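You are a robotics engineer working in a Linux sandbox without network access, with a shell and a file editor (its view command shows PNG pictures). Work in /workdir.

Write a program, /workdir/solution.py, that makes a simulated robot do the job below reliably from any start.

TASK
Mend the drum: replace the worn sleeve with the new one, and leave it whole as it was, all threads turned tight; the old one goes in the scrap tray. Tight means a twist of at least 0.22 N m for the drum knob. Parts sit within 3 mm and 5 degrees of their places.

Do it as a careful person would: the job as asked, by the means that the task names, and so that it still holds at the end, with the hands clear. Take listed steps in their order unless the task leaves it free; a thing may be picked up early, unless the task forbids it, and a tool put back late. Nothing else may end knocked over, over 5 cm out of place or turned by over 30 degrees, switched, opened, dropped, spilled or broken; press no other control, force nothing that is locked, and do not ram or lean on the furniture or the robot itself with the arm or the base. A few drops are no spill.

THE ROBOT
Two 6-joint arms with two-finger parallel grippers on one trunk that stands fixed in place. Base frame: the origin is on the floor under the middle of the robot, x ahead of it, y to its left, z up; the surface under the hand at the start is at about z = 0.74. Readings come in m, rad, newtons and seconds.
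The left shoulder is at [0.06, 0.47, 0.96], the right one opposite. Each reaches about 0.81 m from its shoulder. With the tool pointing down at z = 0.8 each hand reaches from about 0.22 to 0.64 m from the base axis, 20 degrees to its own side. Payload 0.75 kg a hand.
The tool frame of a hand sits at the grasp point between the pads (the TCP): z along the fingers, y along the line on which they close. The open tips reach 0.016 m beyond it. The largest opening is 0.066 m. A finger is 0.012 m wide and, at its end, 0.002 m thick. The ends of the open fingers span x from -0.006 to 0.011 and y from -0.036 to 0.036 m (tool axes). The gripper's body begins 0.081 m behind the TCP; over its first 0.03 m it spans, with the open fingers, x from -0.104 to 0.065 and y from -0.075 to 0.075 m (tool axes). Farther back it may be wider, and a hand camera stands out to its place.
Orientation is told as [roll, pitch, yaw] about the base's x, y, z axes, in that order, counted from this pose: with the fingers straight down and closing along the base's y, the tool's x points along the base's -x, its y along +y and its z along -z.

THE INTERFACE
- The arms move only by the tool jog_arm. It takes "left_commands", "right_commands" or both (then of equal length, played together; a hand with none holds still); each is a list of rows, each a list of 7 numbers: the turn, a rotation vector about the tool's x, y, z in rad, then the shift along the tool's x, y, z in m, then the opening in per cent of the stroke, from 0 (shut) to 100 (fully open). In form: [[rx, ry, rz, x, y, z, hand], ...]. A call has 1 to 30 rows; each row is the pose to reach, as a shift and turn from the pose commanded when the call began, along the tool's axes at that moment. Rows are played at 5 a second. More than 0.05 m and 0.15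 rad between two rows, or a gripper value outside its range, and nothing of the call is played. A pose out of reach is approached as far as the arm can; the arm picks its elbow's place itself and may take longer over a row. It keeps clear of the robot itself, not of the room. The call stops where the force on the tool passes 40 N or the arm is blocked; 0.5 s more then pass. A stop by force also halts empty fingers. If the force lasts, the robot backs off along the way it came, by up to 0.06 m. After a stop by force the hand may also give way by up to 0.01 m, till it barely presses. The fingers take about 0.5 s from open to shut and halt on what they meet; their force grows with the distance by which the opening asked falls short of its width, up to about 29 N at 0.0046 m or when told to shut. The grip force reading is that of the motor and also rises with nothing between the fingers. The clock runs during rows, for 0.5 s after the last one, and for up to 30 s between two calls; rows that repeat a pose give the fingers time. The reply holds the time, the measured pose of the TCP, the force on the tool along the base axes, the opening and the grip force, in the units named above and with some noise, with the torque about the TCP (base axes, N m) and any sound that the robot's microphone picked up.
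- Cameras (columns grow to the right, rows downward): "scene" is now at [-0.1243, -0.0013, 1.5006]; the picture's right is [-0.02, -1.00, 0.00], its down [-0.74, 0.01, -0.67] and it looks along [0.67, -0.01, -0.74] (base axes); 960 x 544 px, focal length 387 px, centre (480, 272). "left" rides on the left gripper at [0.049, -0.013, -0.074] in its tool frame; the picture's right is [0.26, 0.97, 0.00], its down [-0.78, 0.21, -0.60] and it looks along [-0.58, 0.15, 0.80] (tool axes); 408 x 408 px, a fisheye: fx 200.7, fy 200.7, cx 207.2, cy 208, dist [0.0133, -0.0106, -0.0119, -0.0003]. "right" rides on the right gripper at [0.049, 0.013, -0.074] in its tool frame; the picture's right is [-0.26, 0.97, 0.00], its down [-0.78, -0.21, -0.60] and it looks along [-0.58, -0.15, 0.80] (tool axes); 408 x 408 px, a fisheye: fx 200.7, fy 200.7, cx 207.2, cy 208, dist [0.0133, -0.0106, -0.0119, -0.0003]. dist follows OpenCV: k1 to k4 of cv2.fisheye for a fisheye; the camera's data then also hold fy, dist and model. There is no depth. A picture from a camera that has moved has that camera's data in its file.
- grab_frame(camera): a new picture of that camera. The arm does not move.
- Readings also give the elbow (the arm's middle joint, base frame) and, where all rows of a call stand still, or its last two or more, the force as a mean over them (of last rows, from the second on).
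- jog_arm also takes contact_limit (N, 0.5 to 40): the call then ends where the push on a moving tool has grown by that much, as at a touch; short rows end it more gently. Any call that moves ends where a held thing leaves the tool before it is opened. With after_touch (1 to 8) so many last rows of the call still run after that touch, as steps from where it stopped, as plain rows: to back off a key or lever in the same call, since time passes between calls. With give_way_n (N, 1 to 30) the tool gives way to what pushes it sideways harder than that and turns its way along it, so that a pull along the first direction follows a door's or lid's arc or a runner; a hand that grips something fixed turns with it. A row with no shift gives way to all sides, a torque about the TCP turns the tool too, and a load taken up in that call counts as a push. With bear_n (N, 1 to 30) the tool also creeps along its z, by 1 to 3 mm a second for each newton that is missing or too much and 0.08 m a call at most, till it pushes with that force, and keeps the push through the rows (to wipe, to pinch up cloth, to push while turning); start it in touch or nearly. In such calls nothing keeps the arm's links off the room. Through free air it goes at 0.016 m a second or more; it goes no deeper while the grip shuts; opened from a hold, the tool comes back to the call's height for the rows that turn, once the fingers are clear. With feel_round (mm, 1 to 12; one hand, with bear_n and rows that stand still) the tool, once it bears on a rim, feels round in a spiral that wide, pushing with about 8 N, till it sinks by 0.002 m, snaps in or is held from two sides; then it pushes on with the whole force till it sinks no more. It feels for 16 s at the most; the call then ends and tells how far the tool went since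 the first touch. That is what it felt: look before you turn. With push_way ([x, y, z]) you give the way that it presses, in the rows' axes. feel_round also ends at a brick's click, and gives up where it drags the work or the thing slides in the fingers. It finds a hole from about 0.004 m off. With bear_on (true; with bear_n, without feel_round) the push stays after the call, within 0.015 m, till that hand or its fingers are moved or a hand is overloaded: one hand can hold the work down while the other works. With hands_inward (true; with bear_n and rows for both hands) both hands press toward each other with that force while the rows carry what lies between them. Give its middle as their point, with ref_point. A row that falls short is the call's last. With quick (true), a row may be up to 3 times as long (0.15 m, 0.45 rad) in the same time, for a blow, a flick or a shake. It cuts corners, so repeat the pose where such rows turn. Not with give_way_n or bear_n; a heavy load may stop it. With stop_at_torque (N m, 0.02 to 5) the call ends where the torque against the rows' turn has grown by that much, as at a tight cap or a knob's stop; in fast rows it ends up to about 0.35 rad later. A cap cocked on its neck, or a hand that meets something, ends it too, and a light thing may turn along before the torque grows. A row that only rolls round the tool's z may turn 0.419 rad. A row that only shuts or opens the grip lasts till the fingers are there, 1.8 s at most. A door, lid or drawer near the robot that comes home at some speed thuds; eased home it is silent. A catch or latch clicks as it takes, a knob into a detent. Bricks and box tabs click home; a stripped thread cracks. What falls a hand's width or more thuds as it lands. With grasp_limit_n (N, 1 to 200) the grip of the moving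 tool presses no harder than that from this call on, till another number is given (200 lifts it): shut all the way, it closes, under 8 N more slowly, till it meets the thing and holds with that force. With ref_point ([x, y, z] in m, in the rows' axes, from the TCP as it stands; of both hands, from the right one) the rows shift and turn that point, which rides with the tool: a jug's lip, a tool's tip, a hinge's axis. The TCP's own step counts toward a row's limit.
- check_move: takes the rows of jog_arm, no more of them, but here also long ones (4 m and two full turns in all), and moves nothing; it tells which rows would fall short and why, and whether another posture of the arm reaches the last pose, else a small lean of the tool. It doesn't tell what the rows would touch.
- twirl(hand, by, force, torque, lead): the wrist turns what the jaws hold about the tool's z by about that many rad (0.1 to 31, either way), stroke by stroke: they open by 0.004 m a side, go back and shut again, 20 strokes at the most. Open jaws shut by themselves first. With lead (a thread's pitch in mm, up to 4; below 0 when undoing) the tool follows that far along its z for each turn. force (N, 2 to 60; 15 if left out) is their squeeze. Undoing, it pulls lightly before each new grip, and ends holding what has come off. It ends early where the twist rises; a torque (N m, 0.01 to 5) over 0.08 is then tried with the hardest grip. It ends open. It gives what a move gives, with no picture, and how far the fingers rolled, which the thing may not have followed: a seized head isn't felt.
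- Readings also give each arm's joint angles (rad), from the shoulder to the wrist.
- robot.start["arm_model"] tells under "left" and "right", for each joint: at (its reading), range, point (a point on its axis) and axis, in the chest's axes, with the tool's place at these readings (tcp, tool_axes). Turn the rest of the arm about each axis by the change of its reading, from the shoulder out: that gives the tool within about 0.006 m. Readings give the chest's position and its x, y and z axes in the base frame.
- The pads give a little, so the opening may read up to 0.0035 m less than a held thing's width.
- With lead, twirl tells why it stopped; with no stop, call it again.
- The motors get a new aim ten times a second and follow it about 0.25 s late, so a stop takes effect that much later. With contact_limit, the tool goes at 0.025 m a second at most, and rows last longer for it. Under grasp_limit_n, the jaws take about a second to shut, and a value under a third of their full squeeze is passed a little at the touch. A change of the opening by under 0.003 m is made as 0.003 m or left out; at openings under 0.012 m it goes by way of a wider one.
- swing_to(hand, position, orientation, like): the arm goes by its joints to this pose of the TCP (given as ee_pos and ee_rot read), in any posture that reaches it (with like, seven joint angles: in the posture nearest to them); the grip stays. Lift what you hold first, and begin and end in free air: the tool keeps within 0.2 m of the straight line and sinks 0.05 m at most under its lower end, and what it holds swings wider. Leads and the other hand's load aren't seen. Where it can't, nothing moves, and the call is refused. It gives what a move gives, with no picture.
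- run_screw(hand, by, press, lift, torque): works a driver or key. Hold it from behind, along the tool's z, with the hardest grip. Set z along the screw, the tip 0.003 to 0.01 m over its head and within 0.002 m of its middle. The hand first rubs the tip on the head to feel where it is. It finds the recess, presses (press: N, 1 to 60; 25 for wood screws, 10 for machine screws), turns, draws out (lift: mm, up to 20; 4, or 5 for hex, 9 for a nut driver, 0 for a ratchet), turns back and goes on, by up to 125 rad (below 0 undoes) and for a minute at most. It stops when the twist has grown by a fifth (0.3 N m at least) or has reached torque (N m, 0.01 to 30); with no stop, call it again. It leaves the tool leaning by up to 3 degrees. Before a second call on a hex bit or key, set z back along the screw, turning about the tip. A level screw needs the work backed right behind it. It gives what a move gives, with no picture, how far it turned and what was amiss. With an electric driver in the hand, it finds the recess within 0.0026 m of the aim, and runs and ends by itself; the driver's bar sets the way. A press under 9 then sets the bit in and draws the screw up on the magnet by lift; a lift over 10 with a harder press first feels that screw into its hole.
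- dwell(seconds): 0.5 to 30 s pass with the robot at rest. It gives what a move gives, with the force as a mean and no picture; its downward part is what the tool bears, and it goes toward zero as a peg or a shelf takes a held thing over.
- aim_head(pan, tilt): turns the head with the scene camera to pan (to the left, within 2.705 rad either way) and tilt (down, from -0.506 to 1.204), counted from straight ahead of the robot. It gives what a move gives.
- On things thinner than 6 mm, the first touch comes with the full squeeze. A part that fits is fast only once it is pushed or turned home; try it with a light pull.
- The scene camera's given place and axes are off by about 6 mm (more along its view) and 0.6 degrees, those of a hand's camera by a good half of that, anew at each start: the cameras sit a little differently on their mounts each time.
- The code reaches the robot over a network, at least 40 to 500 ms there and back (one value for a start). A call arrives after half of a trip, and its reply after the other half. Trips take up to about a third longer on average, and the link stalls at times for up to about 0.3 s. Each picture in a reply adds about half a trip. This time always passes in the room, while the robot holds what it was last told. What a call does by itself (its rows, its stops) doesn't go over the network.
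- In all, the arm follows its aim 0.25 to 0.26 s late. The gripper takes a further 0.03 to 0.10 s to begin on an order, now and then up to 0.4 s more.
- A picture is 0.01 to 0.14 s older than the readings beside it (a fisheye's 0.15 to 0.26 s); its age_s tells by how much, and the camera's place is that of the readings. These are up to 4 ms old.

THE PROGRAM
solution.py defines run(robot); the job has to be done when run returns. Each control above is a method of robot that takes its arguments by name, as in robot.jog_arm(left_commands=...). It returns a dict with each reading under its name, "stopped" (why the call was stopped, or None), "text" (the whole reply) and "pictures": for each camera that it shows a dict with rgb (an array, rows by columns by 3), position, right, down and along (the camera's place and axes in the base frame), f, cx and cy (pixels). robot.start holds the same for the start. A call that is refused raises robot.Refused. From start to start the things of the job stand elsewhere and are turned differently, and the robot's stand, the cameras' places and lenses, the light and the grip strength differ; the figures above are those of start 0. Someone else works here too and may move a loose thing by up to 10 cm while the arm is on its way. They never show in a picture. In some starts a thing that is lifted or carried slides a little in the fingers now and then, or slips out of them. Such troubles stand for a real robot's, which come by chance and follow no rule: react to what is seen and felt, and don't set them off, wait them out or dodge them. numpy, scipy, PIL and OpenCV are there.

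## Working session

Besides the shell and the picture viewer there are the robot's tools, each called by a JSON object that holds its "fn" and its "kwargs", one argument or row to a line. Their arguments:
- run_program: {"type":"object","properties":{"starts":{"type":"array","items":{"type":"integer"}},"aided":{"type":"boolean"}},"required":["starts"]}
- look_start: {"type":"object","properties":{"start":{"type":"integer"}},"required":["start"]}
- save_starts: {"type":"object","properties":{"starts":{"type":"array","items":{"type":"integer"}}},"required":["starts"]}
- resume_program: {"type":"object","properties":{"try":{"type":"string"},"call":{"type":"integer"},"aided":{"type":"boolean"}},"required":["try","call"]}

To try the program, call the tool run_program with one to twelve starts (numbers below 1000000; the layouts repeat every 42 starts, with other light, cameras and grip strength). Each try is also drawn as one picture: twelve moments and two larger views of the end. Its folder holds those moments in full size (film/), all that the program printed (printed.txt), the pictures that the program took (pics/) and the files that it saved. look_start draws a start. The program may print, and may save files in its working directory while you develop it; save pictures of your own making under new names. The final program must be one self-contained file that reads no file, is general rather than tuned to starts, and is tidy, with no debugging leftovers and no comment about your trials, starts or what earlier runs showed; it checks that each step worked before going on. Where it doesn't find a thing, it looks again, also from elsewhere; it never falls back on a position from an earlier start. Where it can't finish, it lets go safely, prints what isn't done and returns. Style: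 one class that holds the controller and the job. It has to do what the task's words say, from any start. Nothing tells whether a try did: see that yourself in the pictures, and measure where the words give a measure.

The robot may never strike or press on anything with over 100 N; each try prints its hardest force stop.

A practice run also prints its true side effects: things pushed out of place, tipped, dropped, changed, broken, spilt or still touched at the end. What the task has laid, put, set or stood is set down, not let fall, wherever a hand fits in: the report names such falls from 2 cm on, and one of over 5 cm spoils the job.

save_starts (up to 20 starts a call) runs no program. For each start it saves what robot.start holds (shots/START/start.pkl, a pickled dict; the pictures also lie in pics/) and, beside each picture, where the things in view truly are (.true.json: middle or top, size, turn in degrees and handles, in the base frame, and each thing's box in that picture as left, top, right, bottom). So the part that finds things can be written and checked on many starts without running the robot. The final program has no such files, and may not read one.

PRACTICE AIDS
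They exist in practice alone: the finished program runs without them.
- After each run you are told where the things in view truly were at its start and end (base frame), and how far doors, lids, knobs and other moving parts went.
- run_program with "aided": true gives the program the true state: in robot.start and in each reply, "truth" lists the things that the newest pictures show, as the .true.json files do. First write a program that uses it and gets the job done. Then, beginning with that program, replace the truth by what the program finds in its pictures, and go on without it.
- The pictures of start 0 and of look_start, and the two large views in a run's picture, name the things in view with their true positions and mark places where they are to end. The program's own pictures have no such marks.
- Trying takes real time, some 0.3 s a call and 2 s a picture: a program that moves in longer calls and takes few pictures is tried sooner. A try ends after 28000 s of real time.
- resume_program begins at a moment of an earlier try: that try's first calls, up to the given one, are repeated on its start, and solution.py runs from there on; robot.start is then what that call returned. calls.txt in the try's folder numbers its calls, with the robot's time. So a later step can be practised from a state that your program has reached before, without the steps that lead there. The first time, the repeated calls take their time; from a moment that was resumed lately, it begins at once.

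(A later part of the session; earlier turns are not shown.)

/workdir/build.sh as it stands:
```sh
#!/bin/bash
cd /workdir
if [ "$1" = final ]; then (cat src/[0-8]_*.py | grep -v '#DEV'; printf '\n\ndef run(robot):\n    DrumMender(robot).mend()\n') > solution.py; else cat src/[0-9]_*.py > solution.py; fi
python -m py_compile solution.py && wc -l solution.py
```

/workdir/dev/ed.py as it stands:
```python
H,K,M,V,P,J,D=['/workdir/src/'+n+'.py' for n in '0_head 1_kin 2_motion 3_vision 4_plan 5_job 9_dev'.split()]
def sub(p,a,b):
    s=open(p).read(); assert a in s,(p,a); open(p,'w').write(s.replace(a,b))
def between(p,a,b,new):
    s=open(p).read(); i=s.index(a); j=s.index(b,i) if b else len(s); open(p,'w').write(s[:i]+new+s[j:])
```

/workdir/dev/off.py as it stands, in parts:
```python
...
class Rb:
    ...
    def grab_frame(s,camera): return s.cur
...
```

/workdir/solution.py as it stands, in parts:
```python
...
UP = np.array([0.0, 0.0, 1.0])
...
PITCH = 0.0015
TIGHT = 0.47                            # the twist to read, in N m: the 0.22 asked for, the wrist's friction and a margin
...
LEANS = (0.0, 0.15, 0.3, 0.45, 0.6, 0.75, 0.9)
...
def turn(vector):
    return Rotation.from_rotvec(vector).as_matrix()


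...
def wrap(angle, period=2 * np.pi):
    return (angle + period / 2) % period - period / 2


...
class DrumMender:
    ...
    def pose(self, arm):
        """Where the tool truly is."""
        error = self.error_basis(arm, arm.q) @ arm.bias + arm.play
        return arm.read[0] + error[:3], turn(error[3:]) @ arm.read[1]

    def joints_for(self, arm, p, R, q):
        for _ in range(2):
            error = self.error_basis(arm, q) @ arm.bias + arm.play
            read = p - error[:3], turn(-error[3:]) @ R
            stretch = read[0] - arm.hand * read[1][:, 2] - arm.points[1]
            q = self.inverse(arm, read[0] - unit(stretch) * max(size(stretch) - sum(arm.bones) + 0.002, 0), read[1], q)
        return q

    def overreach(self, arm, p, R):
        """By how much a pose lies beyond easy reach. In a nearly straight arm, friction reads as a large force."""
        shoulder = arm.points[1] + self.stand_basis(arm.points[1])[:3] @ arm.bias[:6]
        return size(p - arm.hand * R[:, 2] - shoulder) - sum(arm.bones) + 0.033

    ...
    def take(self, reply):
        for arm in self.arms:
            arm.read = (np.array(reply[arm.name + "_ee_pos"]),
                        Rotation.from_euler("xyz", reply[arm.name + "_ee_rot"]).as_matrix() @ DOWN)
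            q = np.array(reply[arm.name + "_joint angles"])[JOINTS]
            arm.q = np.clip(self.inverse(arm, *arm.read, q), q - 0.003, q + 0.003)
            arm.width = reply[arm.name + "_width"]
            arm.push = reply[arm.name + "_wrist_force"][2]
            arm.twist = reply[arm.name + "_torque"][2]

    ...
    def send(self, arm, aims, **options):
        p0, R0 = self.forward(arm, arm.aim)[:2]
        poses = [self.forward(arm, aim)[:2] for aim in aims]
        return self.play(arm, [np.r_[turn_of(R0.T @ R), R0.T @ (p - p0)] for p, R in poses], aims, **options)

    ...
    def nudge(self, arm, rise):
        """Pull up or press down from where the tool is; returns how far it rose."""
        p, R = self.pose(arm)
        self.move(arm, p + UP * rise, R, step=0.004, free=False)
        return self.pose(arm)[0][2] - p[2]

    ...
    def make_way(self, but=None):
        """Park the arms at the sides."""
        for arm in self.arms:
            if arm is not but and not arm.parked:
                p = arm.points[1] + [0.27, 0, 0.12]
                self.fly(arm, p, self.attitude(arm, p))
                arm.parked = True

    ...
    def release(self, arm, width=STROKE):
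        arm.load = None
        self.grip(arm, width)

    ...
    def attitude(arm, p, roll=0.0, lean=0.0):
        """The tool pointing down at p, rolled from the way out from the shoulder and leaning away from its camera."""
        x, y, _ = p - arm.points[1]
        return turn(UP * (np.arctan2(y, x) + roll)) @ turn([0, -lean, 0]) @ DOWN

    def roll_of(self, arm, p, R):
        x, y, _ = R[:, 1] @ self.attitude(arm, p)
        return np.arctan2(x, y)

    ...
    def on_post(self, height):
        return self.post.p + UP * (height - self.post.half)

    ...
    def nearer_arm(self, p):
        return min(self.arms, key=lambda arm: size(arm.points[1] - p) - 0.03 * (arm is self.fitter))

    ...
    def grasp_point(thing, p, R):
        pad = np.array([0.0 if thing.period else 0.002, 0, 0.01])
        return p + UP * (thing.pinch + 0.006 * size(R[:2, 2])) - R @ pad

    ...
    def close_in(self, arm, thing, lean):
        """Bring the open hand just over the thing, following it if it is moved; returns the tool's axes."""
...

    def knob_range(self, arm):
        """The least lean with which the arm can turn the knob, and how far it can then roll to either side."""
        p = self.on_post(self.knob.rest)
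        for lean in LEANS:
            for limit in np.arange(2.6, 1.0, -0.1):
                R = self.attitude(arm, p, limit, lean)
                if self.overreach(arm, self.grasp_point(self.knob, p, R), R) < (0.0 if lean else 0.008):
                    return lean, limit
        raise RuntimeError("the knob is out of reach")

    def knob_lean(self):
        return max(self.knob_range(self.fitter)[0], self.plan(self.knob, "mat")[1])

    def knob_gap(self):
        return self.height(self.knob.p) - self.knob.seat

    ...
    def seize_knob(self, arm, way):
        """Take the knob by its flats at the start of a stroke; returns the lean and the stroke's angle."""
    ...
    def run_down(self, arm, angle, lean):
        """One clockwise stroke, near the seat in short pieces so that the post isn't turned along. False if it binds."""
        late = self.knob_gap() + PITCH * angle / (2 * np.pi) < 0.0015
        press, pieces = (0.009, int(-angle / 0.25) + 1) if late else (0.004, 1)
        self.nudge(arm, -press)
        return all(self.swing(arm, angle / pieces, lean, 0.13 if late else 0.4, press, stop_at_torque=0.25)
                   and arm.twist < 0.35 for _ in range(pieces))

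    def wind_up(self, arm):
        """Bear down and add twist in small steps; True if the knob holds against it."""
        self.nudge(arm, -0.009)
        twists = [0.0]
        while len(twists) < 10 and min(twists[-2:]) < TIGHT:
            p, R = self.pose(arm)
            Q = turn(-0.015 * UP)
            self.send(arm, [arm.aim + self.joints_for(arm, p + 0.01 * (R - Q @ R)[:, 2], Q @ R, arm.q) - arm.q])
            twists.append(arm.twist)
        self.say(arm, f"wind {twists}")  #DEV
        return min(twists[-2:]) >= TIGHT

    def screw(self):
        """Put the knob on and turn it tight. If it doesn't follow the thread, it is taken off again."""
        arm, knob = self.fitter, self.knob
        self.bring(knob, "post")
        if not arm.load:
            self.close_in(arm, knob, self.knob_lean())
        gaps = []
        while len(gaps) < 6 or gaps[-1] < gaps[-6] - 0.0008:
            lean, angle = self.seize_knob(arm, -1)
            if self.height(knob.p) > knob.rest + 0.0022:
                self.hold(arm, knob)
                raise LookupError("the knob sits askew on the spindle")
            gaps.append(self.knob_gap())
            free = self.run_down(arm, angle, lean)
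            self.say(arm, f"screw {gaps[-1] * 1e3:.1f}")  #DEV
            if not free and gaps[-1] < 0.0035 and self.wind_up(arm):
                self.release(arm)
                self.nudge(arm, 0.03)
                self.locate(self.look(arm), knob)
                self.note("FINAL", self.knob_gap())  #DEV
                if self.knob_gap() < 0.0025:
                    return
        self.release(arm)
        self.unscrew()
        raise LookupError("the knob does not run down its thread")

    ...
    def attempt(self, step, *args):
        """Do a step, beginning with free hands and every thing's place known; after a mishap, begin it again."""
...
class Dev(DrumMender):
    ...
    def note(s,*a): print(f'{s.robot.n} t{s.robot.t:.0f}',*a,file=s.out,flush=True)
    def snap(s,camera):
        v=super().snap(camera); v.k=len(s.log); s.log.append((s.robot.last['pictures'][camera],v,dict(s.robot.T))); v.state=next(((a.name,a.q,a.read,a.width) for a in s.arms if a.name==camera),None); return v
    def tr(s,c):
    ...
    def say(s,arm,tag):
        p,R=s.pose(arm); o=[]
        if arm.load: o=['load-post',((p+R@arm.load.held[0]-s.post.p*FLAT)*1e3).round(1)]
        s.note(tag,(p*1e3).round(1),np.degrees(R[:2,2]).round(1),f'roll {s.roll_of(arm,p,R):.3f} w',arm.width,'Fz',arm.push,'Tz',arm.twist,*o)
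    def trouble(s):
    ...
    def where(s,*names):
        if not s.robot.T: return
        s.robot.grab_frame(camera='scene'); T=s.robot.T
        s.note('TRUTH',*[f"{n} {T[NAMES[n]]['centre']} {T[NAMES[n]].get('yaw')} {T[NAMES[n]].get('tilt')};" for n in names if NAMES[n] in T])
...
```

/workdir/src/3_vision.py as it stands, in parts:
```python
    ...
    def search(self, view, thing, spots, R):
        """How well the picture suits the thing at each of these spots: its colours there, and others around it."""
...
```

```bash
cd /workdir && free -m && python - <<'EOF'
exec(open('dev/ed.py').read())
sub(D,"        v=super().snap(camera); v.k=len(s.log);","        if len(s.log)>2: s.log[-3][1].rgb=None\n        v=super().snap(camera); v.k=len(s.log);")
EOF
cat > dev/exp_tight.py <<'EOF'

class Exp(Dev):
    def snap(s,camera):
        v=super().snap(camera); s.log[-1]=(None,v,None); return v
    def tq(s,arm,tag):
        T=np.array(s.robot.last[arm.name+'_torque']); R=arm.read[1]
        s.note('TQ',tag,f'Tz {T[2]:.2f} tool {-T@R[:,2]:.2f} roll {s.roll_of(arm,*s.pose(arm)):.3f} w {arm.width}',s.robot.last[arm.name+'_wrist_force'])
    def swing(s,arm,angle,lean,*a,**o):
        r=super().swing(arm,angle,lean,*a,**o)
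        if o.get('stop_at_torque'): s.tq(arm,'run')
        return r
    def wind_up(s,arm):
        s.nudge(arm,-0.009); s.tq(arm,'pressed'); tw=[0]
        while len(tw)<12 and min(tw[-2:])<0.75:
            p,R=s.pose(arm); Q=turn(-0.015*UP)
            s.send(arm,[arm.aim+s.joints_for(arm,p+0.01*(R-Q@R)[:,2],Q@R,arm.q)-arm.q]); tw.append(arm.twist); s.tq(arm,'wind')
            s.robot.grab_frame(camera=arm.name); T=s.robot.T; s.note('   yaw',T['drum setting post']['yaw'],wrap(T['drum knob']['yaw']-T['drum setting post']['yaw'],360))
        return min(tw[-2:])>=0.6
def run(robot):
    s=Exp(robot)
    try:
        s.attempt(s.get_ready); arm=s.fitter=s.nearer_arm(s.post.p)
        for rep in range(3):
            s.close_in(arm,s.knob,s.knob_lean())
            for k in range(1):
                lean,angle=s.seize_knob(arm,1); s.nudge(arm,-0.009); s.swing(arm,0.3,lean,0.05,0.009); s.swing(arm,min(angle-0.3,1.0+0.4*rep),lean,press=0.002)
            s.note('LEAN',lean); s.release(arm); s.screw(); s.where('post','knob')
    except Exception: s.note(traceback.format_exc()); print(traceback.format_exc()[-300:])
    s.make_way()
EOF
./build.sh; cat dev/exp_tight.py >> solution.py; python -m py_compile solution.py; rm -rf runs/01[0-6]_*/pics runs/00*/pics
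```

```text
               total        used        free      shared  buff/cache   available
Mem:            3984         330        3698          13         159        3654
Swap:              0           0           0
1339 solution.py
```

{"fn": "run_program", "kwargs": {
  "starts": [52,31,20,24,28,42],
  "aided": true
}}

```text
start 52: the program ran to its end; ended at 325 s after 272 calls; force stops 0; side effects: none; picture: runs/022_start52/film.png
truly, at the start (base frame, m): drum setting post middle [0.499, 0.081, 0.816], turned -67.0 degrees; wide steel flange middle [0.499, 0.081, 0.779], turned -67.0 degrees; new sleeve middle [0.459, 0.265, 0.769], turned -44.0 degrees; blue fine sleeve middle [0.499, 0.081, 0.839], turned -67.0 degrees; thick alloy flange middle [0.499, 0.081, 0.864], turned -67.0 degrees; drum knob middle [0.499, 0.081, 0.88], turned -67.0 degrees; worn sleeve middle [0.499, 0.081, 0.801], turned -67.0 degrees; scrap tray top [0.466, -0.141, 0.754], turned -92.0 degrees; scrap tray middle [0.466, -0.141, 0.764], turned -92.0 degrees; sanding drum parts board middle [0.413, 0.111, 0.745], turned -92.0 degrees; blue work t-shirt middle [0.712, 0.429, 0.784], its own corners (two of the hem, then the upper outer ends) [[0.618, 0.421, 0.743], [0.722, 0.447, 0.742], [0.631, 0.301, 0.752], [0.643, 0.489, 0.741]], the middle of its top edge [0.822, 0.397, 0.745], 12% lying open; sanding drum leaflet middle [0.729, 0.024, 0.873], turned -92.0 degrees
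truly, at the end (base frame, m): drum setting post middle [0.501, 0.077, 0.816], turned 3.0 degrees; wide steel flange middle [0.501, 0.077, 0.779], turned 3.0 degrees; new sleeve middle [0.459, 0.264, 0.769], turned -44.0 degrees; blue fine sleeve middle [0.502, 0.077, 0.839], turned 0.0 degrees; thick alloy flange middle [0.501, 0.076, 0.863], turned 4.0 degrees; drum knob middle [0.501, 0.077, 0.88], turned -144.0 degrees; worn sleeve middle [0.502, 0.077, 0.801], turned 0.0 degrees; scrap tray top [0.466, -0.141, 0.754], turned -92.0 degrees

start 31: the program ran to its end; ended at 263 s after 215 calls; force stops 0; side effects: none; picture: runs/022_start31/film.png
truly, at the start (base frame, m): drum setting post middle [0.549, 0.166, 0.816], turned -135.0 degrees; wide steel flange middle [0.549, 0.166, 0.779], turned -135.0 degrees; new sleeve middle [0.417, 0.332, 0.769], turned -126.0 degrees; blue fine sleeve middle [0.549, 0.166, 0.839], turned -135.0 degrees; thick alloy flange middle [0.549, 0.166, 0.864], turned -135.0 degrees; drum knob middle [0.549, 0.166, 0.88], turned -135.0 degrees; worn sleeve middle [0.549, 0.166, 0.801], turned -135.0 degrees; scrap tray top [0.529, -0.148, 0.754], turned -90.0 degrees; scrap tray middle [0.529, -0.148, 0.764], turned -90.0 degrees; sanding drum parts board middle [0.47, 0.102, 0.745], turned -90.0 degrees
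truly, at the end (base frame, m): drum setting post middle [0.554, 0.163, 0.816], turned -77.0 degrees; wide steel flange middle [0.554, 0.163, 0.779], turned -77.0 degrees; new sleeve middle [0.418, 0.332, 0.769], turned -126.0 degrees; blue fine sleeve middle [0.554, 0.163, 0.839], turned -77.0 degrees; thick alloy flange middle [0.554, 0.164, 0.863], turned -77.0 degrees; drum knob middle [0.554, 0.163, 0.88], turned 129.0 degrees; worn sleeve middle [0.554, 0.163, 0.801], turned -77.0 degrees; scrap tray top [0.529, -0.149, 0.754], turned -90.0 degrees

start 20: the program ran to its end; ended at 325 s after 333 calls; force stops 0; side effects: none; picture: runs/022_start20/film.png
truly, at the start (base frame, m): drum setting post middle [0.438, 0.013, 0.816], turned -58.0 degrees; wide steel flange middle [0.438, 0.013, 0.779], turned -58.0 degrees; new sleeve middle [0.489, 0.385, 0.769], turned 28.0 degrees; blue fine sleeve middle [0.438, 0.013, 0.839], turned -58.0 degrees; thick alloy flange middle [0.438, 0.013, 0.864], turned -58.0 degrees; drum knob middle [0.438, 0.013, 0.88], turned -58.0 degrees; worn sleeve middle [0.438, 0.013, 0.801], turned -58.0 degrees; scrap tray top [0.488, -0.147, 0.754], turned -90.0 degrees; scrap tray middle [0.488, -0.147, 0.764], turned -90.0 degrees; sanding drum parts board middle [0.426, 0.103, 0.745], turned -90.0 degrees
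truly, at the end (base frame, m): drum setting post middle [0.449, 0.013, 0.816], turned 94.0 degrees; wide steel flange middle [0.449, 0.013, 0.779], turned 94.0 degrees; new sleeve middle [0.489, 0.385, 0.769], turned 28.0 degrees; blue fine sleeve middle [0.449, 0.013, 0.839], turned 94.0 degrees; thick alloy flange middle [0.448, 0.014, 0.863], turned 93.0 degrees; drum knob middle [0.449, 0.013, 0.88], turned -60.0 degrees; worn sleeve middle [0.449, 0.013, 0.801], turned 94.0 degrees; scrap tray top [0.488, -0.147, 0.754], turned -90.0 degrees

start 24: the program ran to its end; ended at 399 s after 261 calls; force stops 0; side effects: none; picture: runs/022_start24/film.png
truly, at the start (base frame, m): drum setting post middle [0.478, 0.08, 0.816], turned -34.0 degrees; wide steel flange middle [0.478, 0.08, 0.779], turned -34.0 degrees; new sleeve middle [0.573, 0.242, 0.769], turned -31.0 degrees; blue fine sleeve middle [0.478, 0.08, 0.839], turned -34.0 degrees; thick alloy flange middle [0.478, 0.08, 0.864], turned -34.0 degrees; drum knob middle [0.478, 0.08, 0.88], turned -34.0 degrees; worn sleeve middle [0.478, 0.08, 0.801], turned -34.0 degrees; scrap tray top [0.523, -0.142, 0.754], turned -91.0 degrees; scrap tray middle [0.523, -0.142, 0.764], turned -91.0 degrees; sanding drum parts board middle [0.468, 0.109, 0.745], turned -91.0 degrees
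truly, at the end (base frame, m): drum setting post middle [0.477, 0.074, 0.816], turned 24.0 degrees; wide steel flange middle [0.477, 0.074, 0.779], turned 24.0 degrees; new sleeve middle [0.574, 0.242, 0.769], turned -31.0 degrees; blue fine sleeve middle [0.478, 0.074, 0.839], turned 24.0 degrees; thick alloy flange middle [0.477, 0.074, 0.863], turned 24.0 degrees; drum knob middle [0.477, 0.074, 0.88], turned -118.0 degrees; worn sleeve middle [0.477, 0.074, 0.801], turned 24.0 degrees; scrap tray top [0.523, -0.142, 0.754], turned -91.0 degrees

start 28: the program ran to its end; ended at 293 s after 232 calls; force stops 0; side effects: none; picture: runs/022_start28/film.png
truly, at the start (base frame, m): drum setting post middle [0.446, 0.021, 0.816], turned -121.0 degrees; wide steel flange middle [0.446, 0.021, 0.779], turned -121.0 degrees; new sleeve middle [0.512, 0.213, 0.769], turned -13.0 degrees; blue fine sleeve middle [0.446, 0.021, 0.839], turned -121.0 degrees; thick alloy flange middle [0.446, 0.021, 0.864], turned -121.0 degrees; drum knob middle [0.446, 0.021, 0.88], turned -121.0 degrees; worn sleeve middle [0.446, 0.021, 0.801], turned -121.0 degrees; scrap tray top [0.486, -0.141, 0.754], turned -89.0 degrees; sanding drum parts board middle [0.421, 0.108, 0.745], turned -89.0 degrees; scrap tray middle [0.486, -0.141, 0.764], turned -89.0 degrees
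truly, at the end (base frame, m): drum setting post middle [0.463, 0.018, 0.816], turned -41.0 degrees; wide steel flange middle [0.463, 0.018, 0.779], turned -41.0 degrees; new sleeve middle [0.513, 0.212, 0.769], turned -13.0 degrees; blue fine sleeve middle [0.464, 0.018, 0.839], turned -41.0 degrees; thick alloy flange middle [0.463, 0.018, 0.863], turned -41.0 degrees; drum knob middle [0.463, 0.018, 0.88], turned 167.0 degrees; worn sleeve middle [0.464, 0.018, 0.801], turned -41.0 degrees; scrap tray top [0.487, -0.141, 0.754], turned -89.0 degrees

start 42: the program ran to its end; ended at 248 s after 209 calls; force stops 0; side effects: none; picture: runs/022_start42/film.png
truly, at the start (base frame, m): drum setting post middle [0.355, 0.092, 0.816], turned -106.0 degrees; wide steel flange middle [0.355, 0.092, 0.779], turned -106.0 degrees; new sleeve middle [0.487, 0.281, 0.769], turned -104.0 degrees; blue fine sleeve middle [0.355, 0.092, 0.839], turned -106.0 degrees; thick alloy flange middle [0.355, 0.092, 0.864], turned -106.0 degrees; drum knob middle [0.355, 0.092, 0.88], turned -106.0 degrees; worn sleeve middle [0.355, 0.092, 0.801], turned -106.0 degrees; scrap tray top [0.486, -0.165, 0.754], turned -88.0 degrees; sanding drum parts board middle [0.416, 0.082, 0.745], turned -88.0 degrees; scrap tray middle [0.486, -0.165, 0.764], turned -88.0 degrees
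truly, at the end (base frame, m): drum setting post middle [0.36, 0.09, 0.816], turned -111.0 degrees; wide steel flange middle [0.36, 0.09, 0.779], turned -111.0 degrees; new sleeve middle [0.487, 0.281, 0.769], turned -104.0 degrees; blue fine sleeve middle [0.36, 0.09, 0.839], turned -111.0 degrees; thick alloy flange middle [0.359, 0.09, 0.863], turned -111.0 degrees; drum knob middle [0.36, 0.09, 0.88], turned 97.0 degrees; worn sleeve middle [0.36, 0.09, 0.801], turned -111.0 degrees; scrap tray top [0.486, -0.165, 0.754], turned -88.0 degrees
```

```bash
cd /workdir && python - <<'EOF'
import re,glob
for f in sorted(glob.glob('runs/022_*/notes.txt')):
    print('==',f); line=''
    for l in open(f):
        m=re.search(r'TQ (\w+) Tz (\S+) tool (\S+) roll (\S+) w (\S+)',l)
        if m: line+=f" {m[1][0]}{float(m[2])*100:.0f}/{float(m[3])*100:.0f}"+('!' if float(m[5])>.037 else '')
        m=re.search(r'yaw (\S+) (\S+)',l)
        if m: line+=f"({float(m[1]):.0f},{float(m[2]):.0f})"
        if 'LEAN' in l: print(line); line=l.split()[-1]+':'
        if ' screw ' in l: line+=' |'
        if 'HEARD' in l: line+=' STOP'
    print(line)
EOF
```

```text
== runs/022_start20/notes.txt

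0.6: r40/-11 | p26/-3 w48/2(-58,59) w43/-0(-58,58) w43/-3(-58,57) w46/2(-58,57) w43/-1(-58,55) w44/-1(-58,55) w38/-3(-58,54) w36/-7(-58,53) w38/-4(-58,52) w42/2(-58,52) w47/-6(-58,50) r23/-16 r17/-10 r7/-9 r8/-6 r8/-5 r21/4 STOP r-23/-8 | p-16/-1 w-3/9(-61,-28) w23/16(-61,-29) w48/33(-61,-30) w31/23(-61,-31) w34/10(-61,-32) w23/12(-61,-32) w20/23(-61,-33) w13/18(-61,-34) w20/14(-61,-35) w15/-3(-61,-36) w13/-9(-61,-38) r15/-5 r8/-15 r11/-3 r16/-4 r16/13 r24/21 | r40/-16 | p27/-2 w39/5(-63,-119) w42/3(-63,-120) w43/0(-63,-121) w41/2(-63,-122) w40/-2(-63,-123) w41/-2(-63,-124) w45/1(-63,-125) w41/1(-63,-125) w45/2(-63,-126) w40/5(-63,-127) w39/4(-63,-128) r43/-8 | p22/5 w21/6(-63,-142) w31/-12(-63,-144) w25/1(-63,-144) w31/1(-63,-145) w30/-1(-63,-146) w27/-3(-63,-147) w25/-2(-63,-148) w27/3(-63,-149) w22/-3(-63,-150) w23/-5(-63,-151) w29/-1(-63,-151) STOP r-26/5 | p16/10 w22/1(-64,-155) w55/14(-65,-154) w45/10(-66,-154) w74/34(-66,-154) w62/46(-66,-154) w67/32(-67,-154) w77/39(-68,-154) w88/51(-68,-154)
0.6: r98/33 | p31/13 w65/17(11,-155) w81/26(10,-154) w81/28(10,-154)
0.6: r104/39 | p16/-2 w86/26(94,-154) w92/30(94,-154)
== runs/022_start24/notes.txt

0.3: r2/-3 r3/3 r6/3 r9/4 r14/5 r12/7 r28/13 | r41/18 | p9/-2 w24/18(-34,-23) w18/12(-34,-24) w22/12(-34,-25) w15/9(-34,-26) w20/7(-34,-27) w20/14(-34,-27) w12/9(-34,-28) w15/5(-34,-29) w19/8(-34,-30) w21/8(-34,-31) w18/13(-34,-32) r15/0 r11/-0 r7/-0 r5/4 r10/8 r15/9 r18/15 r22/22 | r69/43 | p-8/-6 w23/9(-34,-140) w22/10(-34,-141) w16/0(-34,-142) w49/32(-34,-142) w66/52(-34,-142) w73/58(-34,-142) w87/77(-34,-142) w90/79(-34,-142)
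0.45: r4/-2 r13/2 r15/6 r14/8 r22/11 | r89/46 | p35/3 w58/12(-30,-142) w75/32(-31,-142) w92/52(-31,-142)
0.45: r3/-4 STOP r-10/-1 | p1/10 w9/16(26,-141) w8/4(26,-142) w32/20(25,-141) w61/42(25,-141) w46/45(25,-142) w77/62(25,-142) w87/71(24,-142)
== runs/022_start28/notes.txt

0.45: r28/2 r24/1 r16/-5 r14/1 r6/10 r12/5 r10/-1 r23/4 r18/22 | r7/-5 r6/-12 r10/-1 r13/11 r20/7 | r31/-14 r26/-7 r21/8 r77/52 | p41/8 w43/18(-130,-152) w61/38(-130,-152) w73/48(-130,-152) w70/50(-131,-151) w73/63(-131,-152) w105/77(-131,-152) w109/80(-132,-152)
0.45: r31/-10 r50/5 | p28/4 w29/9(-63,-152) w44/8(-64,-151) w61/20(-64,-152) w61/18(-65,-151) w69/45(-65,-151) w85/46(-65,-152) w83/44(-65,-152)
0.6: r23/-26 r26/-7 r22/-8 r19/-4 r8/-10 STOP r13/4 | p-21/-1 w-15/16(-39,-151) w34/10(-39,-152) w69/24(-40,-152) w68/24(-40,-152) w81/39(-41,-151) w92/45(-41,-152)
== runs/022_start31/notes.txt

0.3: r7/-10 r4/-11 r5/-1 r8/5 r11/-1 r10/-2 r16/5 r15/4 | r15/13 r11/-2 r10/3 r3/-6 r7/1 r8/-4 r18/3 r15/-2 r14/-1 | r24/7 STOP r-30/-15 | p8/-10 w17/7(-136,-154) w56/29(-136,-154) w57/37(-136,-155) w67/43(-136,-155) w91/68(-137,-154) w90/73(-137,-154)
0.3: r18/-0 r12/-13 r14/4 r9/3 r13/0 r7/6 STOP r-12/-5 | p-14/7 w11/11(-137,-154) w21/26(-137,-155) w32/31(-138,-154) w33/36(-139,-154) w51/48(-139,-154) w53/54(-139,-155) w70/61(-140,-154) w93/75(-140,-155) w88/73(-141,-154)
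0.3: r20/-7 STOP r-26/-16 | p-13/-8 w18/5(-76,-154) w47/22(-76,-155) w69/44(-76,-155) w79/62(-76,-155) w82/63(-76,-155)
== runs/022_start42/notes.txt

0.0: r6/8 r5/6 r4/5 r10/9 r14/13 r6/6 r11/12 r0/0 r9/10 r7/8 r7/8 r6/7 r6/7 r12/13 r11/13 r4/5 STOP r-5/-6 | p1/3 w23/25(-106,-152) w37/39(-106,-152) w62/62(-106,-152) w72/73(-106,-152) w82/84(-106,-152) w84/83(-107,-152)
0.0: r7/8 r6/7 r12/13 r9/10 r7/7 r9/11 r10/10 STOP r-6/-7 | p2/4 w23/24(-107,-152) w33/34(-107,-152) w60/62(-107,-152) w64/65(-107,-152) w70/72(-107,-152) w82/83(-108,-152) w66/68(-108,-152) w79/79(-109,-152) w90/89(-109,-152)
0.0: r5/6 r4/7 r3/5 r-2/0 r4/6 r3/5 r1/3 r4/5 STOP r0/-2 | p7/10 w20/23(-110,-152) w48/48(-110,-152) w59/62(-110,-152) w67/70(-110,-152) w76/78(-110,-152) w78/82(-111,-152)
== runs/022_start52/notes.txt

0.45: r16/-20 r11/-14 r9/-2 r3/-5 r5/-3 r7/6 STOP r-17/-9 | p-18/7 w-6/2(-67,-18) w24/15(-67,-19) w25/15(-67,-20) w33/20(-67,-20) w62/38(-67,-21) w66/35(-67,-22) w67/38(-67,-22) w63/34(-67,-23) w72/42(-67,-24) w69/38(-67,-24) w52/53(-67,-25) STOP r-52/-31 | p-1/-6 w12/0(-67,-32) w15/9(-67,-32) w44/17(-67,-33) w8/6(-67,-34) w51/31(-68,-33) w4/13(-68,-34) w1/6(-68,-35) w3/12(-68,-36) w17/19(-68,-36) w45/27(-68,-37) w37/19(-68,-38) r20/-13 r22/-2 r22/8 r9/6 r8/8 r7/2 r13/14 r17/16 r41/40 | p-21/5 w18/14(-69,-147) w49/36(-69,-147) w71/49(-69,-147) w80/57(-69,-147) w96/76(-69,-147)
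0.45: r17/-13 r21/2 r9/7 r5/11 STOP r-7/8 | p-8/5 w8/8(-31,-145) w42/24(-31,-145) w58/31(-32,-145) w78/40(-32,-145) w32/23(-33,-145) w79/40(-33,-146) w85/45(-34,-146)
0.45: r28/2 r19/-0 r62/27 | p17/1 w35/9(5,-147) w53/28(5,-147) w56/31(5,-148) w67/38(4,-147) w69/47(4,-148) w78/53(4,-148) w91/65(4,-148)
```

```bash
cd /workdir && cat > /tmp/e2.py <<'EOF'
exec(open('dev/ed.py').read())
sub(K,'''arm.twist = reply[arm.name + "_torque"][2]''','''arm.twist = -arm.read[1][:, 2] @ reply[arm.name + "_torque"]''')
sub(K,'''            arm.push = reply[arm.name + "_wrist_force"][2]\n''','''            arm.push = reply[arm.name + "_wrist_force"][2]  #DEV\n''')
between(J,'    def knob_range(self, arm):','    def knob_lean(self):','''    def knob_range(self, arm):
        """The least lean with which the arm can turn the knob, and how far it then rolls to either side.

        A lean blurs the reading of the twist, so near the seat it is kept small at the cost of short strokes.
        """
        p = self.on_post(self.knob.rest)
        for lean in np.arange(0, LEANS[-1], 0.05):
            limit = 2.6 if not lean else 0.6 if self.knob_gap() < 0.002 else 1.1
            R = self.attitude(arm, p, limit, lean)
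            if self.overreach(arm, self.grasp_point(self.knob, p, R), R) < (0.0 if lean else 0.008):
                return lean, limit
        raise RuntimeError("the knob is out of reach")

''')
between(J,'    def wind_up(self, arm):','    def screw(self):','''    def wind_up(self, arm):
        """Bear down and roll the wrist on in small steps; True if the knob holds against the twist."""
        self.nudge(arm, -0.01)
        twists = [0.0]
        while len(twists) < 10 and min(twists[-2:]) < TIGHT:
            self.swing(arm, -0.015, 0.0)
            twists.append(arm.twist)
        self.say(arm, f"wind {np.round(twists, 2)}")  #DEV
        return min(twists[-2:]) >= TIGHT

''')
sub(J,'''        gaps = []
        while len(gaps) < 6 or gaps[-1] < gaps[-6] - 0.0008:
''','''        due = self.knob_gap()
        while self.knob_gap() < due + 2.5 * PITCH:
''')
sub(J,'''            gaps.append(self.knob_gap())
            free = self.run_down(arm, angle, lean)
            self.say(arm, f"screw {gaps[-1] * 1e3:.1f}")  #DEV
            if not free and gaps[-1] < 0.0035 and self.wind_up(arm):
''','''            due += PITCH * angle / (2 * np.pi)
            free = self.run_down(arm, angle, lean)
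            self.say(arm, f"screw {self.knob_gap() * 1e3:.1f} due {due * 1e3:.1f}")  #DEV
            if not free and self.knob_gap() < 0.0035 and self.wind_up(arm):
''')
sub(D,"'Tz',arm.twist,","'Tz',round(arm.twist,2),")
EOF
python /tmp/e2.py
python - <<'EOF'
exec(open('/workdir/dev/ed.py').read())
E='/workdir/dev/exp_tight.py'
sub(E,"""            p,R=s.pose(arm); Q=turn(-0.015*UP)
            s.send(arm,[arm.aim+s.joints_for(arm,p+0.01*(R-Q@R)[:,2],Q@R,arm.q)-arm.q]);""","""            s.swing(arm,-0.015,0.0);""")
sub(E,"<12 and min(tw[-2:])<0.75","<10 and min(tw[-2:])<0.47")
sub(E,"s.nudge(arm,-0.009); s.tq","s.nudge(arm,-0.01); s.tq")
sub(E,">=0.6",">=0.47")
sub(E,"s.nudge(arm,-0.009); s.swing(arm,0.3,lean,0.05,0.009); s.swing(arm,min(angle-0.3,1.0+0.4*rep),lean,press=0.002)","""ok=k>0
                for press in (0.009,0.015,0.021):
                    if not ok:
                        s.nudge(arm,-press); s.swing(arm,0.15,0.0,0.05); s.tq(arm,'crack'); ok=arm.twist>-0.35
                        s.robot.grab_frame(camera=arm.name); T=s.robot.T; s.note('   yaw',T['drum setting post']['yaw'],wrap(T['drum knob']['yaw']-T['drum setting post']['yaw'],360))
                        if not ok: s.swing(arm,-0.1,0.0,0.05)
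                if k: s.wind_up(arm)
                s.swing(arm,min(angle-0.15,1.0),lean,press=0.002)""")
sub(E,"for k in range(1)","for k in range(3)")
sub(E,"            s.close_in(arm,s.knob,s.knob_lean())","            s.close_in(arm,s.knob,s.knob_lean()); s.note('LEAN',round(s.knob_range(arm)[0],2))")
sub(E,"s.note('LEAN',lean)","s.note('LEAN',round(lean,2))")
EOF
./build.sh; cat dev/exp_tight.py >> solution.py; python -m py_compile solution.py
cat > /tmp/tq.py <<'EOF'
import re,glob,sys
for f in sorted(glob.glob('runs/%s_*/notes.txt'%sys.argv[1])):
    print('==',f); line=''
    for l in open(f):
        m=re.search(r'TQ (\w+) Tz (\S+) tool (\S+) roll (\S+) w (\S+)',l)
        if m: line+=f" {m[1][0]}{float(m[3])*100:.0f}"+('!' if float(m[5])>.037 else '')
        m=re.search(r'yaw (\S+) (\S+)',l)
        if m: line+=f"({float(m[1]):.0f},{float(m[2]):.0f})"
        if 'LEAN' in l: print(line); line=l.split()[-1]+':'
        if ' screw ' in l: line+=' |'
        if 'HEARD' in l: line+=' STOP'
    print(line)
EOF
```

```text
1340 solution.py
```

{"fn": "run_program", "kwargs": {
  "starts": [52,31,20,24,28,29,39],
  "aided": true
}}

```text
start 52: the program ran to its end; ended at 438 s after 413 calls; force stops 0; side effects: none; picture: runs/023_start52/film.png
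truly, at the start (base frame, m): drum setting post middle [0.499, 0.081, 0.816], turned -67.0 degrees; wide steel flange middle [0.499, 0.081, 0.779], turned -67.0 degrees; new sleeve middle [0.459, 0.265, 0.769], turned -44.0 degrees; blue fine sleeve middle [0.499, 0.081, 0.839], turned -67.0 degrees; thick alloy flange middle [0.499, 0.081, 0.864], turned -67.0 degrees; drum knob middle [0.499, 0.081, 0.88], turned -67.0 degrees; worn sleeve middle [0.499, 0.081, 0.801], turned -67.0 degrees; scrap tray top [0.466, -0.141, 0.754], turned -92.0 degrees; scrap tray middle [0.466, -0.141, 0.764], turned -92.0 degrees; sanding drum parts board middle [0.413, 0.111, 0.745], turned -92.0 degrees; blue work t-shirt middle [0.712, 0.429, 0.784], its own corners (two of the hem, then the upper outer ends) [[0.618, 0.421, 0.743], [0.722, 0.447, 0.742], [0.631, 0.301, 0.752], [0.643, 0.489, 0.741]], the middle of its top edge [0.822, 0.397, 0.745], 12% lying open; sanding drum leaflet middle [0.729, 0.024, 0.873], turned -92.0 degrees
truly, at the end (base frame, m): drum setting post middle [0.498, 0.071, 0.816], turned 45.0 degrees; wide steel flange middle [0.498, 0.071, 0.779], turned 45.0 degrees; new sleeve middle [0.459, 0.264, 0.769], turned -44.0 degrees; blue fine sleeve middle [0.498, 0.072, 0.839], turned 45.0 degrees; thick alloy flange middle [0.498, 0.071, 0.863], turned 46.0 degrees; drum knob middle [0.498, 0.071, 0.88], turned -105.0 degrees; worn sleeve middle [0.498, 0.072, 0.801], turned 45.0 degrees; scrap tray top [0.466, -0.141, 0.754], turned -92.0 degrees

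start 31: the program ran to its end; ended at 378 s after 400 calls; force stops 0; side effects: none; picture: runs/023_start31/film.png
truly, at the start (base frame, m): drum setting post middle [0.549, 0.166, 0.816], turned -135.0 degrees; wide steel flange middle [0.549, 0.166, 0.779], turned -135.0 degrees; new sleeve middle [0.417, 0.332, 0.769], turned -126.0 degrees; blue fine sleeve middle [0.549, 0.166, 0.839], turned -135.0 degrees; thick alloy flange middle [0.549, 0.166, 0.864], turned -135.0 degrees; drum knob middle [0.549, 0.166, 0.88], turned -135.0 degrees; worn sleeve middle [0.549, 0.166, 0.801], turned -135.0 degrees; scrap tray top [0.529, -0.148, 0.754], turned -90.0 degrees; scrap tray middle [0.529, -0.148, 0.764], turned -90.0 degrees; sanding drum parts board middle [0.47, 0.102, 0.745], turned -90.0 degrees
truly, at the end (base frame, m): drum setting post middle [0.546, 0.164, 0.816], turned -76.0 degrees; wide steel flange middle [0.546, 0.164, 0.779], turned -76.0 degrees; new sleeve middle [0.418, 0.332, 0.769], turned -126.0 degrees; blue fine sleeve middle [0.546, 0.164, 0.839], turned -77.0 degrees; thick alloy flange middle [0.545, 0.164, 0.863], turned -76.0 degrees; drum knob middle [0.546, 0.164, 0.88], turned 139.0 degrees; worn sleeve middle [0.546, 0.164, 0.801], turned -78.0 degrees; scrap tray top [0.529, -0.149, 0.754], turned -90.0 degrees

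start 20: the program ran to its end; ended at 397 s after 454 calls; force stops 0; side effects: none; picture: runs/023_start20/film.png
truly, at the start (base frame, m): drum setting post middle [0.438, 0.013, 0.816], turned -58.0 degrees; wide steel flange middle [0.438, 0.013, 0.779], turned -58.0 degrees; new sleeve middle [0.489, 0.385, 0.769], turned 28.0 degrees; blue fine sleeve middle [0.438, 0.013, 0.839], turned -58.0 degrees; thick alloy flange middle [0.438, 0.013, 0.864], turned -58.0 degrees; drum knob middle [0.438, 0.013, 0.88], turned -58.0 degrees; worn sleeve middle [0.438, 0.013, 0.801], turned -58.0 degrees; scrap tray top [0.488, -0.147, 0.754], turned -90.0 degrees; scrap tray middle [0.488, -0.147, 0.764], turned -90.0 degrees; sanding drum parts board middle [0.426, 0.103, 0.745], turned -90.0 degrees
truly, at the end (base frame, m): drum setting post middle [0.445, 0.009, 0.816], turned 11.0 degrees; wide steel flange middle [0.445, 0.009, 0.779], turned 11.0 degrees; new sleeve middle [0.489, 0.385, 0.769], turned 28.0 degrees; blue fine sleeve middle [0.446, 0.009, 0.839], turned 11.0 degrees; thick alloy flange middle [0.445, 0.009, 0.863], turned 12.0 degrees; drum knob middle [0.445, 0.009, 0.88], turned -131.0 degrees; worn sleeve middle [0.446, 0.009, 0.801], turned 11.0 degrees; scrap tray top [0.488, -0.147, 0.754], turned -90.0 degrees

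start 24: the program ran to its end; ended at 513 s after 378 calls; force stops 0; side effects: none; picture: runs/023_start24/film.png
truly, at the start (base frame, m): drum setting post middle [0.478, 0.08, 0.816], turned -34.0 degrees; wide steel flange middle [0.478, 0.08, 0.779], turned -34.0 degrees; new sleeve middle [0.573, 0.242, 0.769], turned -31.0 degrees; blue fine sleeve middle [0.478, 0.08, 0.839], turned -34.0 degrees; thick alloy flange middle [0.478, 0.08, 0.864], turned -34.0 degrees; drum knob middle [0.478, 0.08, 0.88], turned -34.0 degrees; worn sleeve middle [0.478, 0.08, 0.801], turned -34.0 degrees; scrap tray top [0.523, -0.142, 0.754], turned -91.0 degrees; scrap tray middle [0.523, -0.142, 0.764], turned -91.0 degrees; sanding drum parts board middle [0.468, 0.109, 0.745], turned -91.0 degrees
truly, at the end (base frame, m): drum setting post middle [0.475, 0.071, 0.816], turned 107.0 degrees; wide steel flange middle [0.475, 0.071, 0.779], turned 107.0 degrees; new sleeve middle [0.574, 0.241, 0.769], turned -31.0 degrees; blue fine sleeve middle [0.474, 0.072, 0.839], turned 107.0 degrees; thick alloy flange middle [0.475, 0.072, 0.863], turned 108.0 degrees; drum knob middle [0.475, 0.071, 0.88], turned -36.0 degrees; worn sleeve middle [0.474, 0.072, 0.801], turned 107.0 degrees; scrap tray top [0.524, -0.143, 0.754], turned -91.0 degrees

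start 28: the program ran to its end; ended at 448 s after 457 calls; force stops 0; side effects: none; picture: runs/023_start28/film.png
truly, at the start (base frame, m): drum setting post middle [0.446, 0.021, 0.816], turned -121.0 degrees; wide steel flange middle [0.446, 0.021, 0.779], turned -121.0 degrees; new sleeve middle [0.512, 0.213, 0.769], turned -13.0 degrees; blue fine sleeve middle [0.446, 0.021, 0.839], turned -121.0 degrees; thick alloy flange middle [0.446, 0.021, 0.864], turned -121.0 degrees; drum knob middle [0.446, 0.021, 0.88], turned -121.0 degrees; worn sleeve middle [0.446, 0.021, 0.801], turned -121.0 degrees; scrap tray top [0.486, -0.141, 0.754], turned -89.0 degrees; sanding drum parts board middle [0.421, 0.108, 0.745], turned -89.0 degrees; scrap tray middle [0.486, -0.141, 0.764], turned -89.0 degrees
truly, at the end (base frame, m): drum setting post middle [0.44, 0.008, 0.816], turned 38.0 degrees; wide steel flange middle [0.44, 0.008, 0.779], turned 38.0 degrees; new sleeve middle [0.512, 0.213, 0.769], turned -13.0 degrees; blue fine sleeve middle [0.44, 0.009, 0.839], turned 37.0 degrees; thick alloy flange middle [0.44, 0.008, 0.863], turned 38.0 degrees; drum knob middle [0.44, 0.008, 0.88], turned -102.0 degrees; worn sleeve middle [0.44, 0.009, 0.801], turned 37.0 degrees; scrap tray top [0.486, -0.141, 0.754], turned -89.0 degrees

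start 29: the program ran to its end; ended at 339 s after 380 calls; force stops 0; side effects: none; picture: runs/023_start29/film.png
truly, at the start (base frame, m): drum setting post middle [0.488, 0.086, 0.816], turned -45.0 degrees; wide steel flange middle [0.488, 0.086, 0.779], turned -45.0 degrees; new sleeve middle [0.497, 0.251, 0.769], turned -29.0 degrees; blue fine sleeve middle [0.488, 0.086, 0.839], turned -45.0 degrees; thick alloy flange middle [0.488, 0.086, 0.864], turned -45.0 degrees; drum knob middle [0.488, 0.086, 0.88], turned -45.0 degrees; worn sleeve middle [0.488, 0.086, 0.801], turned -45.0 degrees; scrap tray top [0.545, -0.19, 0.754], turned -94.0 degrees; scrap tray middle [0.545, -0.19, 0.764], turned -94.0 degrees; sanding drum parts board middle [0.503, 0.064, 0.745], turned -94.0 degrees
truly, at the end (base frame, m): drum setting post middle [0.486, 0.078, 0.816], turned 53.0 degrees; wide steel flange middle [0.486, 0.078, 0.779], turned 53.0 degrees; new sleeve middle [0.497, 0.251, 0.769], turned -29.0 degrees; blue fine sleeve middle [0.486, 0.079, 0.839], turned 53.0 degrees; thick alloy flange middle [0.486, 0.079, 0.863], turned 50.0 degrees; drum knob middle [0.486, 0.078, 0.88], turned -98.0 degrees; worn sleeve middle [0.486, 0.079, 0.801], turned 53.0 degrees; scrap tray top [0.545, -0.19, 0.754], turned -94.0 degrees

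start 39: the program ran to its end; ended at 379 s after 399 calls; force stops 0; side effects: none; picture: runs/023_start39/film.png
truly, at the start (base frame, m): drum setting post middle [0.457, -0.066, 0.816], turned -111.0 degrees; wide steel flange middle [0.457, -0.066, 0.779], turned -111.0 degrees; new sleeve middle [0.526, 0.264, 0.769], turned -118.0 degrees; blue fine sleeve middle [0.457, -0.066, 0.839], turned -111.0 degrees; thick alloy flange middle [0.457, -0.066, 0.864], turned -111.0 degrees; drum knob middle [0.457, -0.066, 0.88], turned -111.0 degrees; worn sleeve middle [0.457, -0.066, 0.801], turned -111.0 degrees; scrap tray top [0.502, -0.23, 0.754], turned -91.0 degrees; sanding drum parts board middle [0.447, 0.021, 0.745], turned -91.0 degrees; scrap tray middle [0.502, -0.23, 0.764], turned -91.0 degrees
truly, at the end (base frame, m): drum setting post middle [0.459, -0.065, 0.816], turned -114.0 degrees; wide steel flange middle [0.459, -0.065, 0.779], turned -114.0 degrees; new sleeve middle [0.526, 0.264, 0.769], turned -118.0 degrees; blue fine sleeve middle [0.458, -0.065, 0.839], turned -114.0 degrees; thick alloy flange middle [0.458, -0.064, 0.864], turned -111.0 degrees; drum knob middle [0.459, -0.065, 0.88], turned -114.0 degrees; worn sleeve middle [0.458, -0.065, 0.801], turned -114.0 degrees; scrap tray top [0.503, -0.23, 0.754], turned -91.0 degrees; scrap tray middle [0.503, -0.23, 0.764], turned -91.0 degrees
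```

```bash
cd /workdir && python /tmp/tq.py 023 | sed -E 's/(w-?[0-9]+)\([^)]*\)( w)/\1\2/g; s/(w-?[0-9]+)\([^)]*\)( w)/\1\2/g'
```

```text
== runs/023_start20/notes.txt

0.25: c-28(-58,7) p1 w6 w17 w18 w15 w16 w14 w14 w13 w16(-58,37) p-3 w10 w19 w12 w7 w14 w14 w23 w16 w24(-58,83)
0.25: r1 r2 r3 r11 | r-2 r-1 r3 r3 r8 | STOP r-22 | p1 w9 w17 w16 w14 w13 w33 w21 w26 w38(-59,-36) r-9 r14 r9 r7 | r8 r55 | p-5 w0 w13 w23 w15 w10 w19 w18 w12 w15(-60,-108) r-4 r6 r1 | r71 | p5 w25 w37 w63 w73(-67,-142)
0.3: c-13(-67,-134) p4 w11 w14 w15 w14 w22 w24 w31 w29 w13(-64,-140) p2 w6 w2 w22 w23 w23 w20 w24 w21 w43(-18,-142)
0.3: STOP r-41 | p-14 w-5 w16 w20 w47 w62(-16,-143)
0.3: c-28(-17,-134) p5 w14 w20 w25 w19 w22 w23 w16 w26 w22(-17,-125) p7 w18 w8 w12 w21 w17 w20 w33 w22 w29(14,-111)
0.3: r-13 r-1 r6 STOP r-2 | p6 w17 w43 w49 w59(12,-143)
== runs/023_start24/notes.txt

0.15: c-12(-34,8) p4 w6 w13 w17 w12 w17 w13 w13 w16 w16(-34,17) p-7 w7 w11 w11 w15 w17 w15 w14 w12 w16(-34,62)
0.2: r1 r1 r1 r7 | r5 r9 r9 r16 r10 | r5 r0 r10 r5 r7 | r3 r18 r6 STOP r-4 | p12 w26 w55 w62(-34,-143)
0.2: c-8(-35,-133) p6 w5 w15 w8 w14 w14 w9 w7 w17 w16(-16,-125) p0 w14 w15 w14 w10 w18 w8 w14 w21 w13(29,-126)
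0.2: r12 STOP r2 | p5 w21 w38 w53 w75(31,-143)
0.2: c-10(31,-134) p4 w12 w8 w13 w14 w10 w20 w13 w7 w17(57,-139) p1 w8 w11 w16 w11 w9 w11 w20 w8 w8(105,-142)
0.2: STOP r-25 | p-9 w12 w16 w35 w54 w62(107,-143)
== runs/023_start28/notes.txt

0.2: c-15(-121,7) p-2 w8 w7 w11 w14 w16 w8 w17 w8 w21(-121,37) p-11 w3 w9 w13 w9 w17 w10 w14 w15 w18(-122,84)
0.2: r-11 r-1 r2 r8 | r-9 r-6 r8 r12 r10 | STOP r-26 | p-13 w3 w16 w14 w14 w14 w18 w20 w13 w25(-122,-33) r-6 r1 r5 r9 | r-6 r2 r3 r7 r10 | STOP r3 | p-1 w14 w35 w50 w61(-122,-140)
0.25: c-20(-123,-132) p8 w11 w10 w18 w15 w17 w15 w11 w15 w19(-76,-137) p5 w4 w13 w21 w15 w20 w19 w23 w18 w22(-28,-139)
0.25: STOP r-26 | p-6 w7 w11 w15 w22 w15 w7 w13 w20 w36(-29,-138) STOP r1 | p6 w11 w9 w18 w11 w20 w54 w68(-33,-140)
0.25: c-5(-33,-132) p-8 w16 w11 w13 w14 w19 w18 w13 w9 w17(-14,-134) p2 w5 w8 w12 w9 w12 w9 w11 w14 w11(35,-139)
0.25: STOP r-27 | p-5 w7 w13 w28 w32 w42 w63 w75(38,-140)
== runs/023_start29/notes.txt

0.1: c-16(-45,8) p-1 w10 w6 w7 w7 w7 w5 w9 w9 w4(-45,29) p4 w12 w11 w6 w5 w9 w8 w12 w8 w6(-45,73)
0.1: r5 r6 r7 r4 | r4 r3 r5 r5 r10 | r1 r9 r4 r-5 r5 | r6 r22 r3 r5 r6 | STOP r-8 | p-8 w2 w33 w46 w47 w64(-47,-151)
0.15: c-13(-47,-142) p6 w9 w8 w1 w15 w7 w13 w11 w7 w6(-47,-149) p-6 w6 w10 w7 w5 w3 w10 w31 w42 w61(-7,-151)
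0.15: STOP r-13 | p-3 w9 w41 w51 w64(1,-151)
0.15: c-14(1,-143) p0 w8 w8 w4 w6 w12 w7 w3 w8 w10(6,-147) p4 w10 w6 w10 w9 w7 w4 w8 w15 w25(55,-151)
0.15: r62 | p-1 w4 w12 w34 w47 w60 w65(53,-151)
== runs/023_start31/notes.txt

0.15: c-17(-135,8) p3 w6 w17 w16 w9 w19 w20 w17 w10 w16(-135,10) p-10 w7 w6 w15 w10 w15 w12 w10 w14 w11(-135,55)
0.15: r-5 r2 r9 r9 | r2 r21 r2 r11 r7 | r1 r3 r10 r4 r1 | r2 r8 r12 STOP r-6 | p8 w6 w23 w41 w60 w73(-136,-145)
0.15: c-15(-136,-137) p9 w16 w12 w13 w12 w13 w13 w10 w11 w11(-136,-111) p-8 w13 w10 w6 w5 w3 w18 w3 w17 w11(-123,-80)
0.15: r6 r5 r7 r3 | r-2 STOP r-11 | p-5 w3 w8 w6 w20 w36 w60 w79(-124,-145)
0.15: c-9(-124,-136) p-1 w14 w8 w7 w10 w7 w12 w3 w6 w9(-114,-138) p-2 w4 w9 w17 w12 w12 w7 w2 w16 w6(-76,-134)
0.15: r2 r6 STOP r1 | p3 w9 w18 w38 w63 w69(-76,-145)
== runs/023_start39/notes.txt

0.0: c-6(-111,8) p8 w5 w10 w8 w11 w9 w10 w13 w10 w8(-111,58) p-2 w5 w6 w8 w4 w9 w6 w8 w9 w8(-111,107)
0.0: r7 r13 r7 r9 r6 r3 r7 r11 r11 r9 r12 STOP r4 | p3 w24 w40 w63 w71(-111,0)
0.0: c-2(-111,8) p-2 w7 w6 w8 w7 w9 w6 w6 w8 w5(-111,58) p2 w9 w5 w10 w8 w7 w12 w8 w5 w10(-111,107)
0.0: r2 r7 r4 | r4 r2 r6 r8 r8 | r9 r6 r3 r7 r5 | STOP r-7 | p-7 w14 w35 w55 w60(-113,0)
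0.1: c-10(-113,9) p6 w12 w9 w7 w12 w12 w11 w6 w10 w11(-113,4) p-5 w7 w6 w4 w9 w12 w6 w8 w9 w8(-114,50)
0.05: r10 r7 r11 r12 STOP r-8 | p-1 w9 w5 w22 w37 w69 w81(-114,0)
== runs/023_start52/notes.txt

0.25: c-14(-67,8) p6 w15 w18 w18 w25 w19 w24 w18 w26 w17(-66,51) p2 w13 w12 w22 w20 w23 w18 w22 w18 w22(-67,97)
0.25: r-1 r9 r6 r5 | r5 r1 r5 r2 r9 | r10 r36 | p3 w8 w20 w17 w18 w21 w15 w25 w11 w24(-69,-34) r13 r8 r11 | r-3 r3 r13 r10 r10 | r-8 r18 r88 | p10 w28 w50 w69(-74,-150)
0.25: c-14(-74,-142) p12 w14 w16 w16 w16 w21 w15 w24 w13 w20(-56,-143) p4 w5 w9 w20 w17 w27 w17 w17 w14 w14(-7,-147)
0.25: STOP r-12 | p-4 w10 w24 w53 w65(-6,-150)
0.25: c-19(-6,-141) p4 w11 w13 w13 w17 w14 w19 w21 w19 w23(5,-144) p-2 w2 w13 w17 w17 w23 w17 w22 w17 w26(47,-142)
0.25: r8 r93 | p17 w39 w51 w64(45,-150)
```

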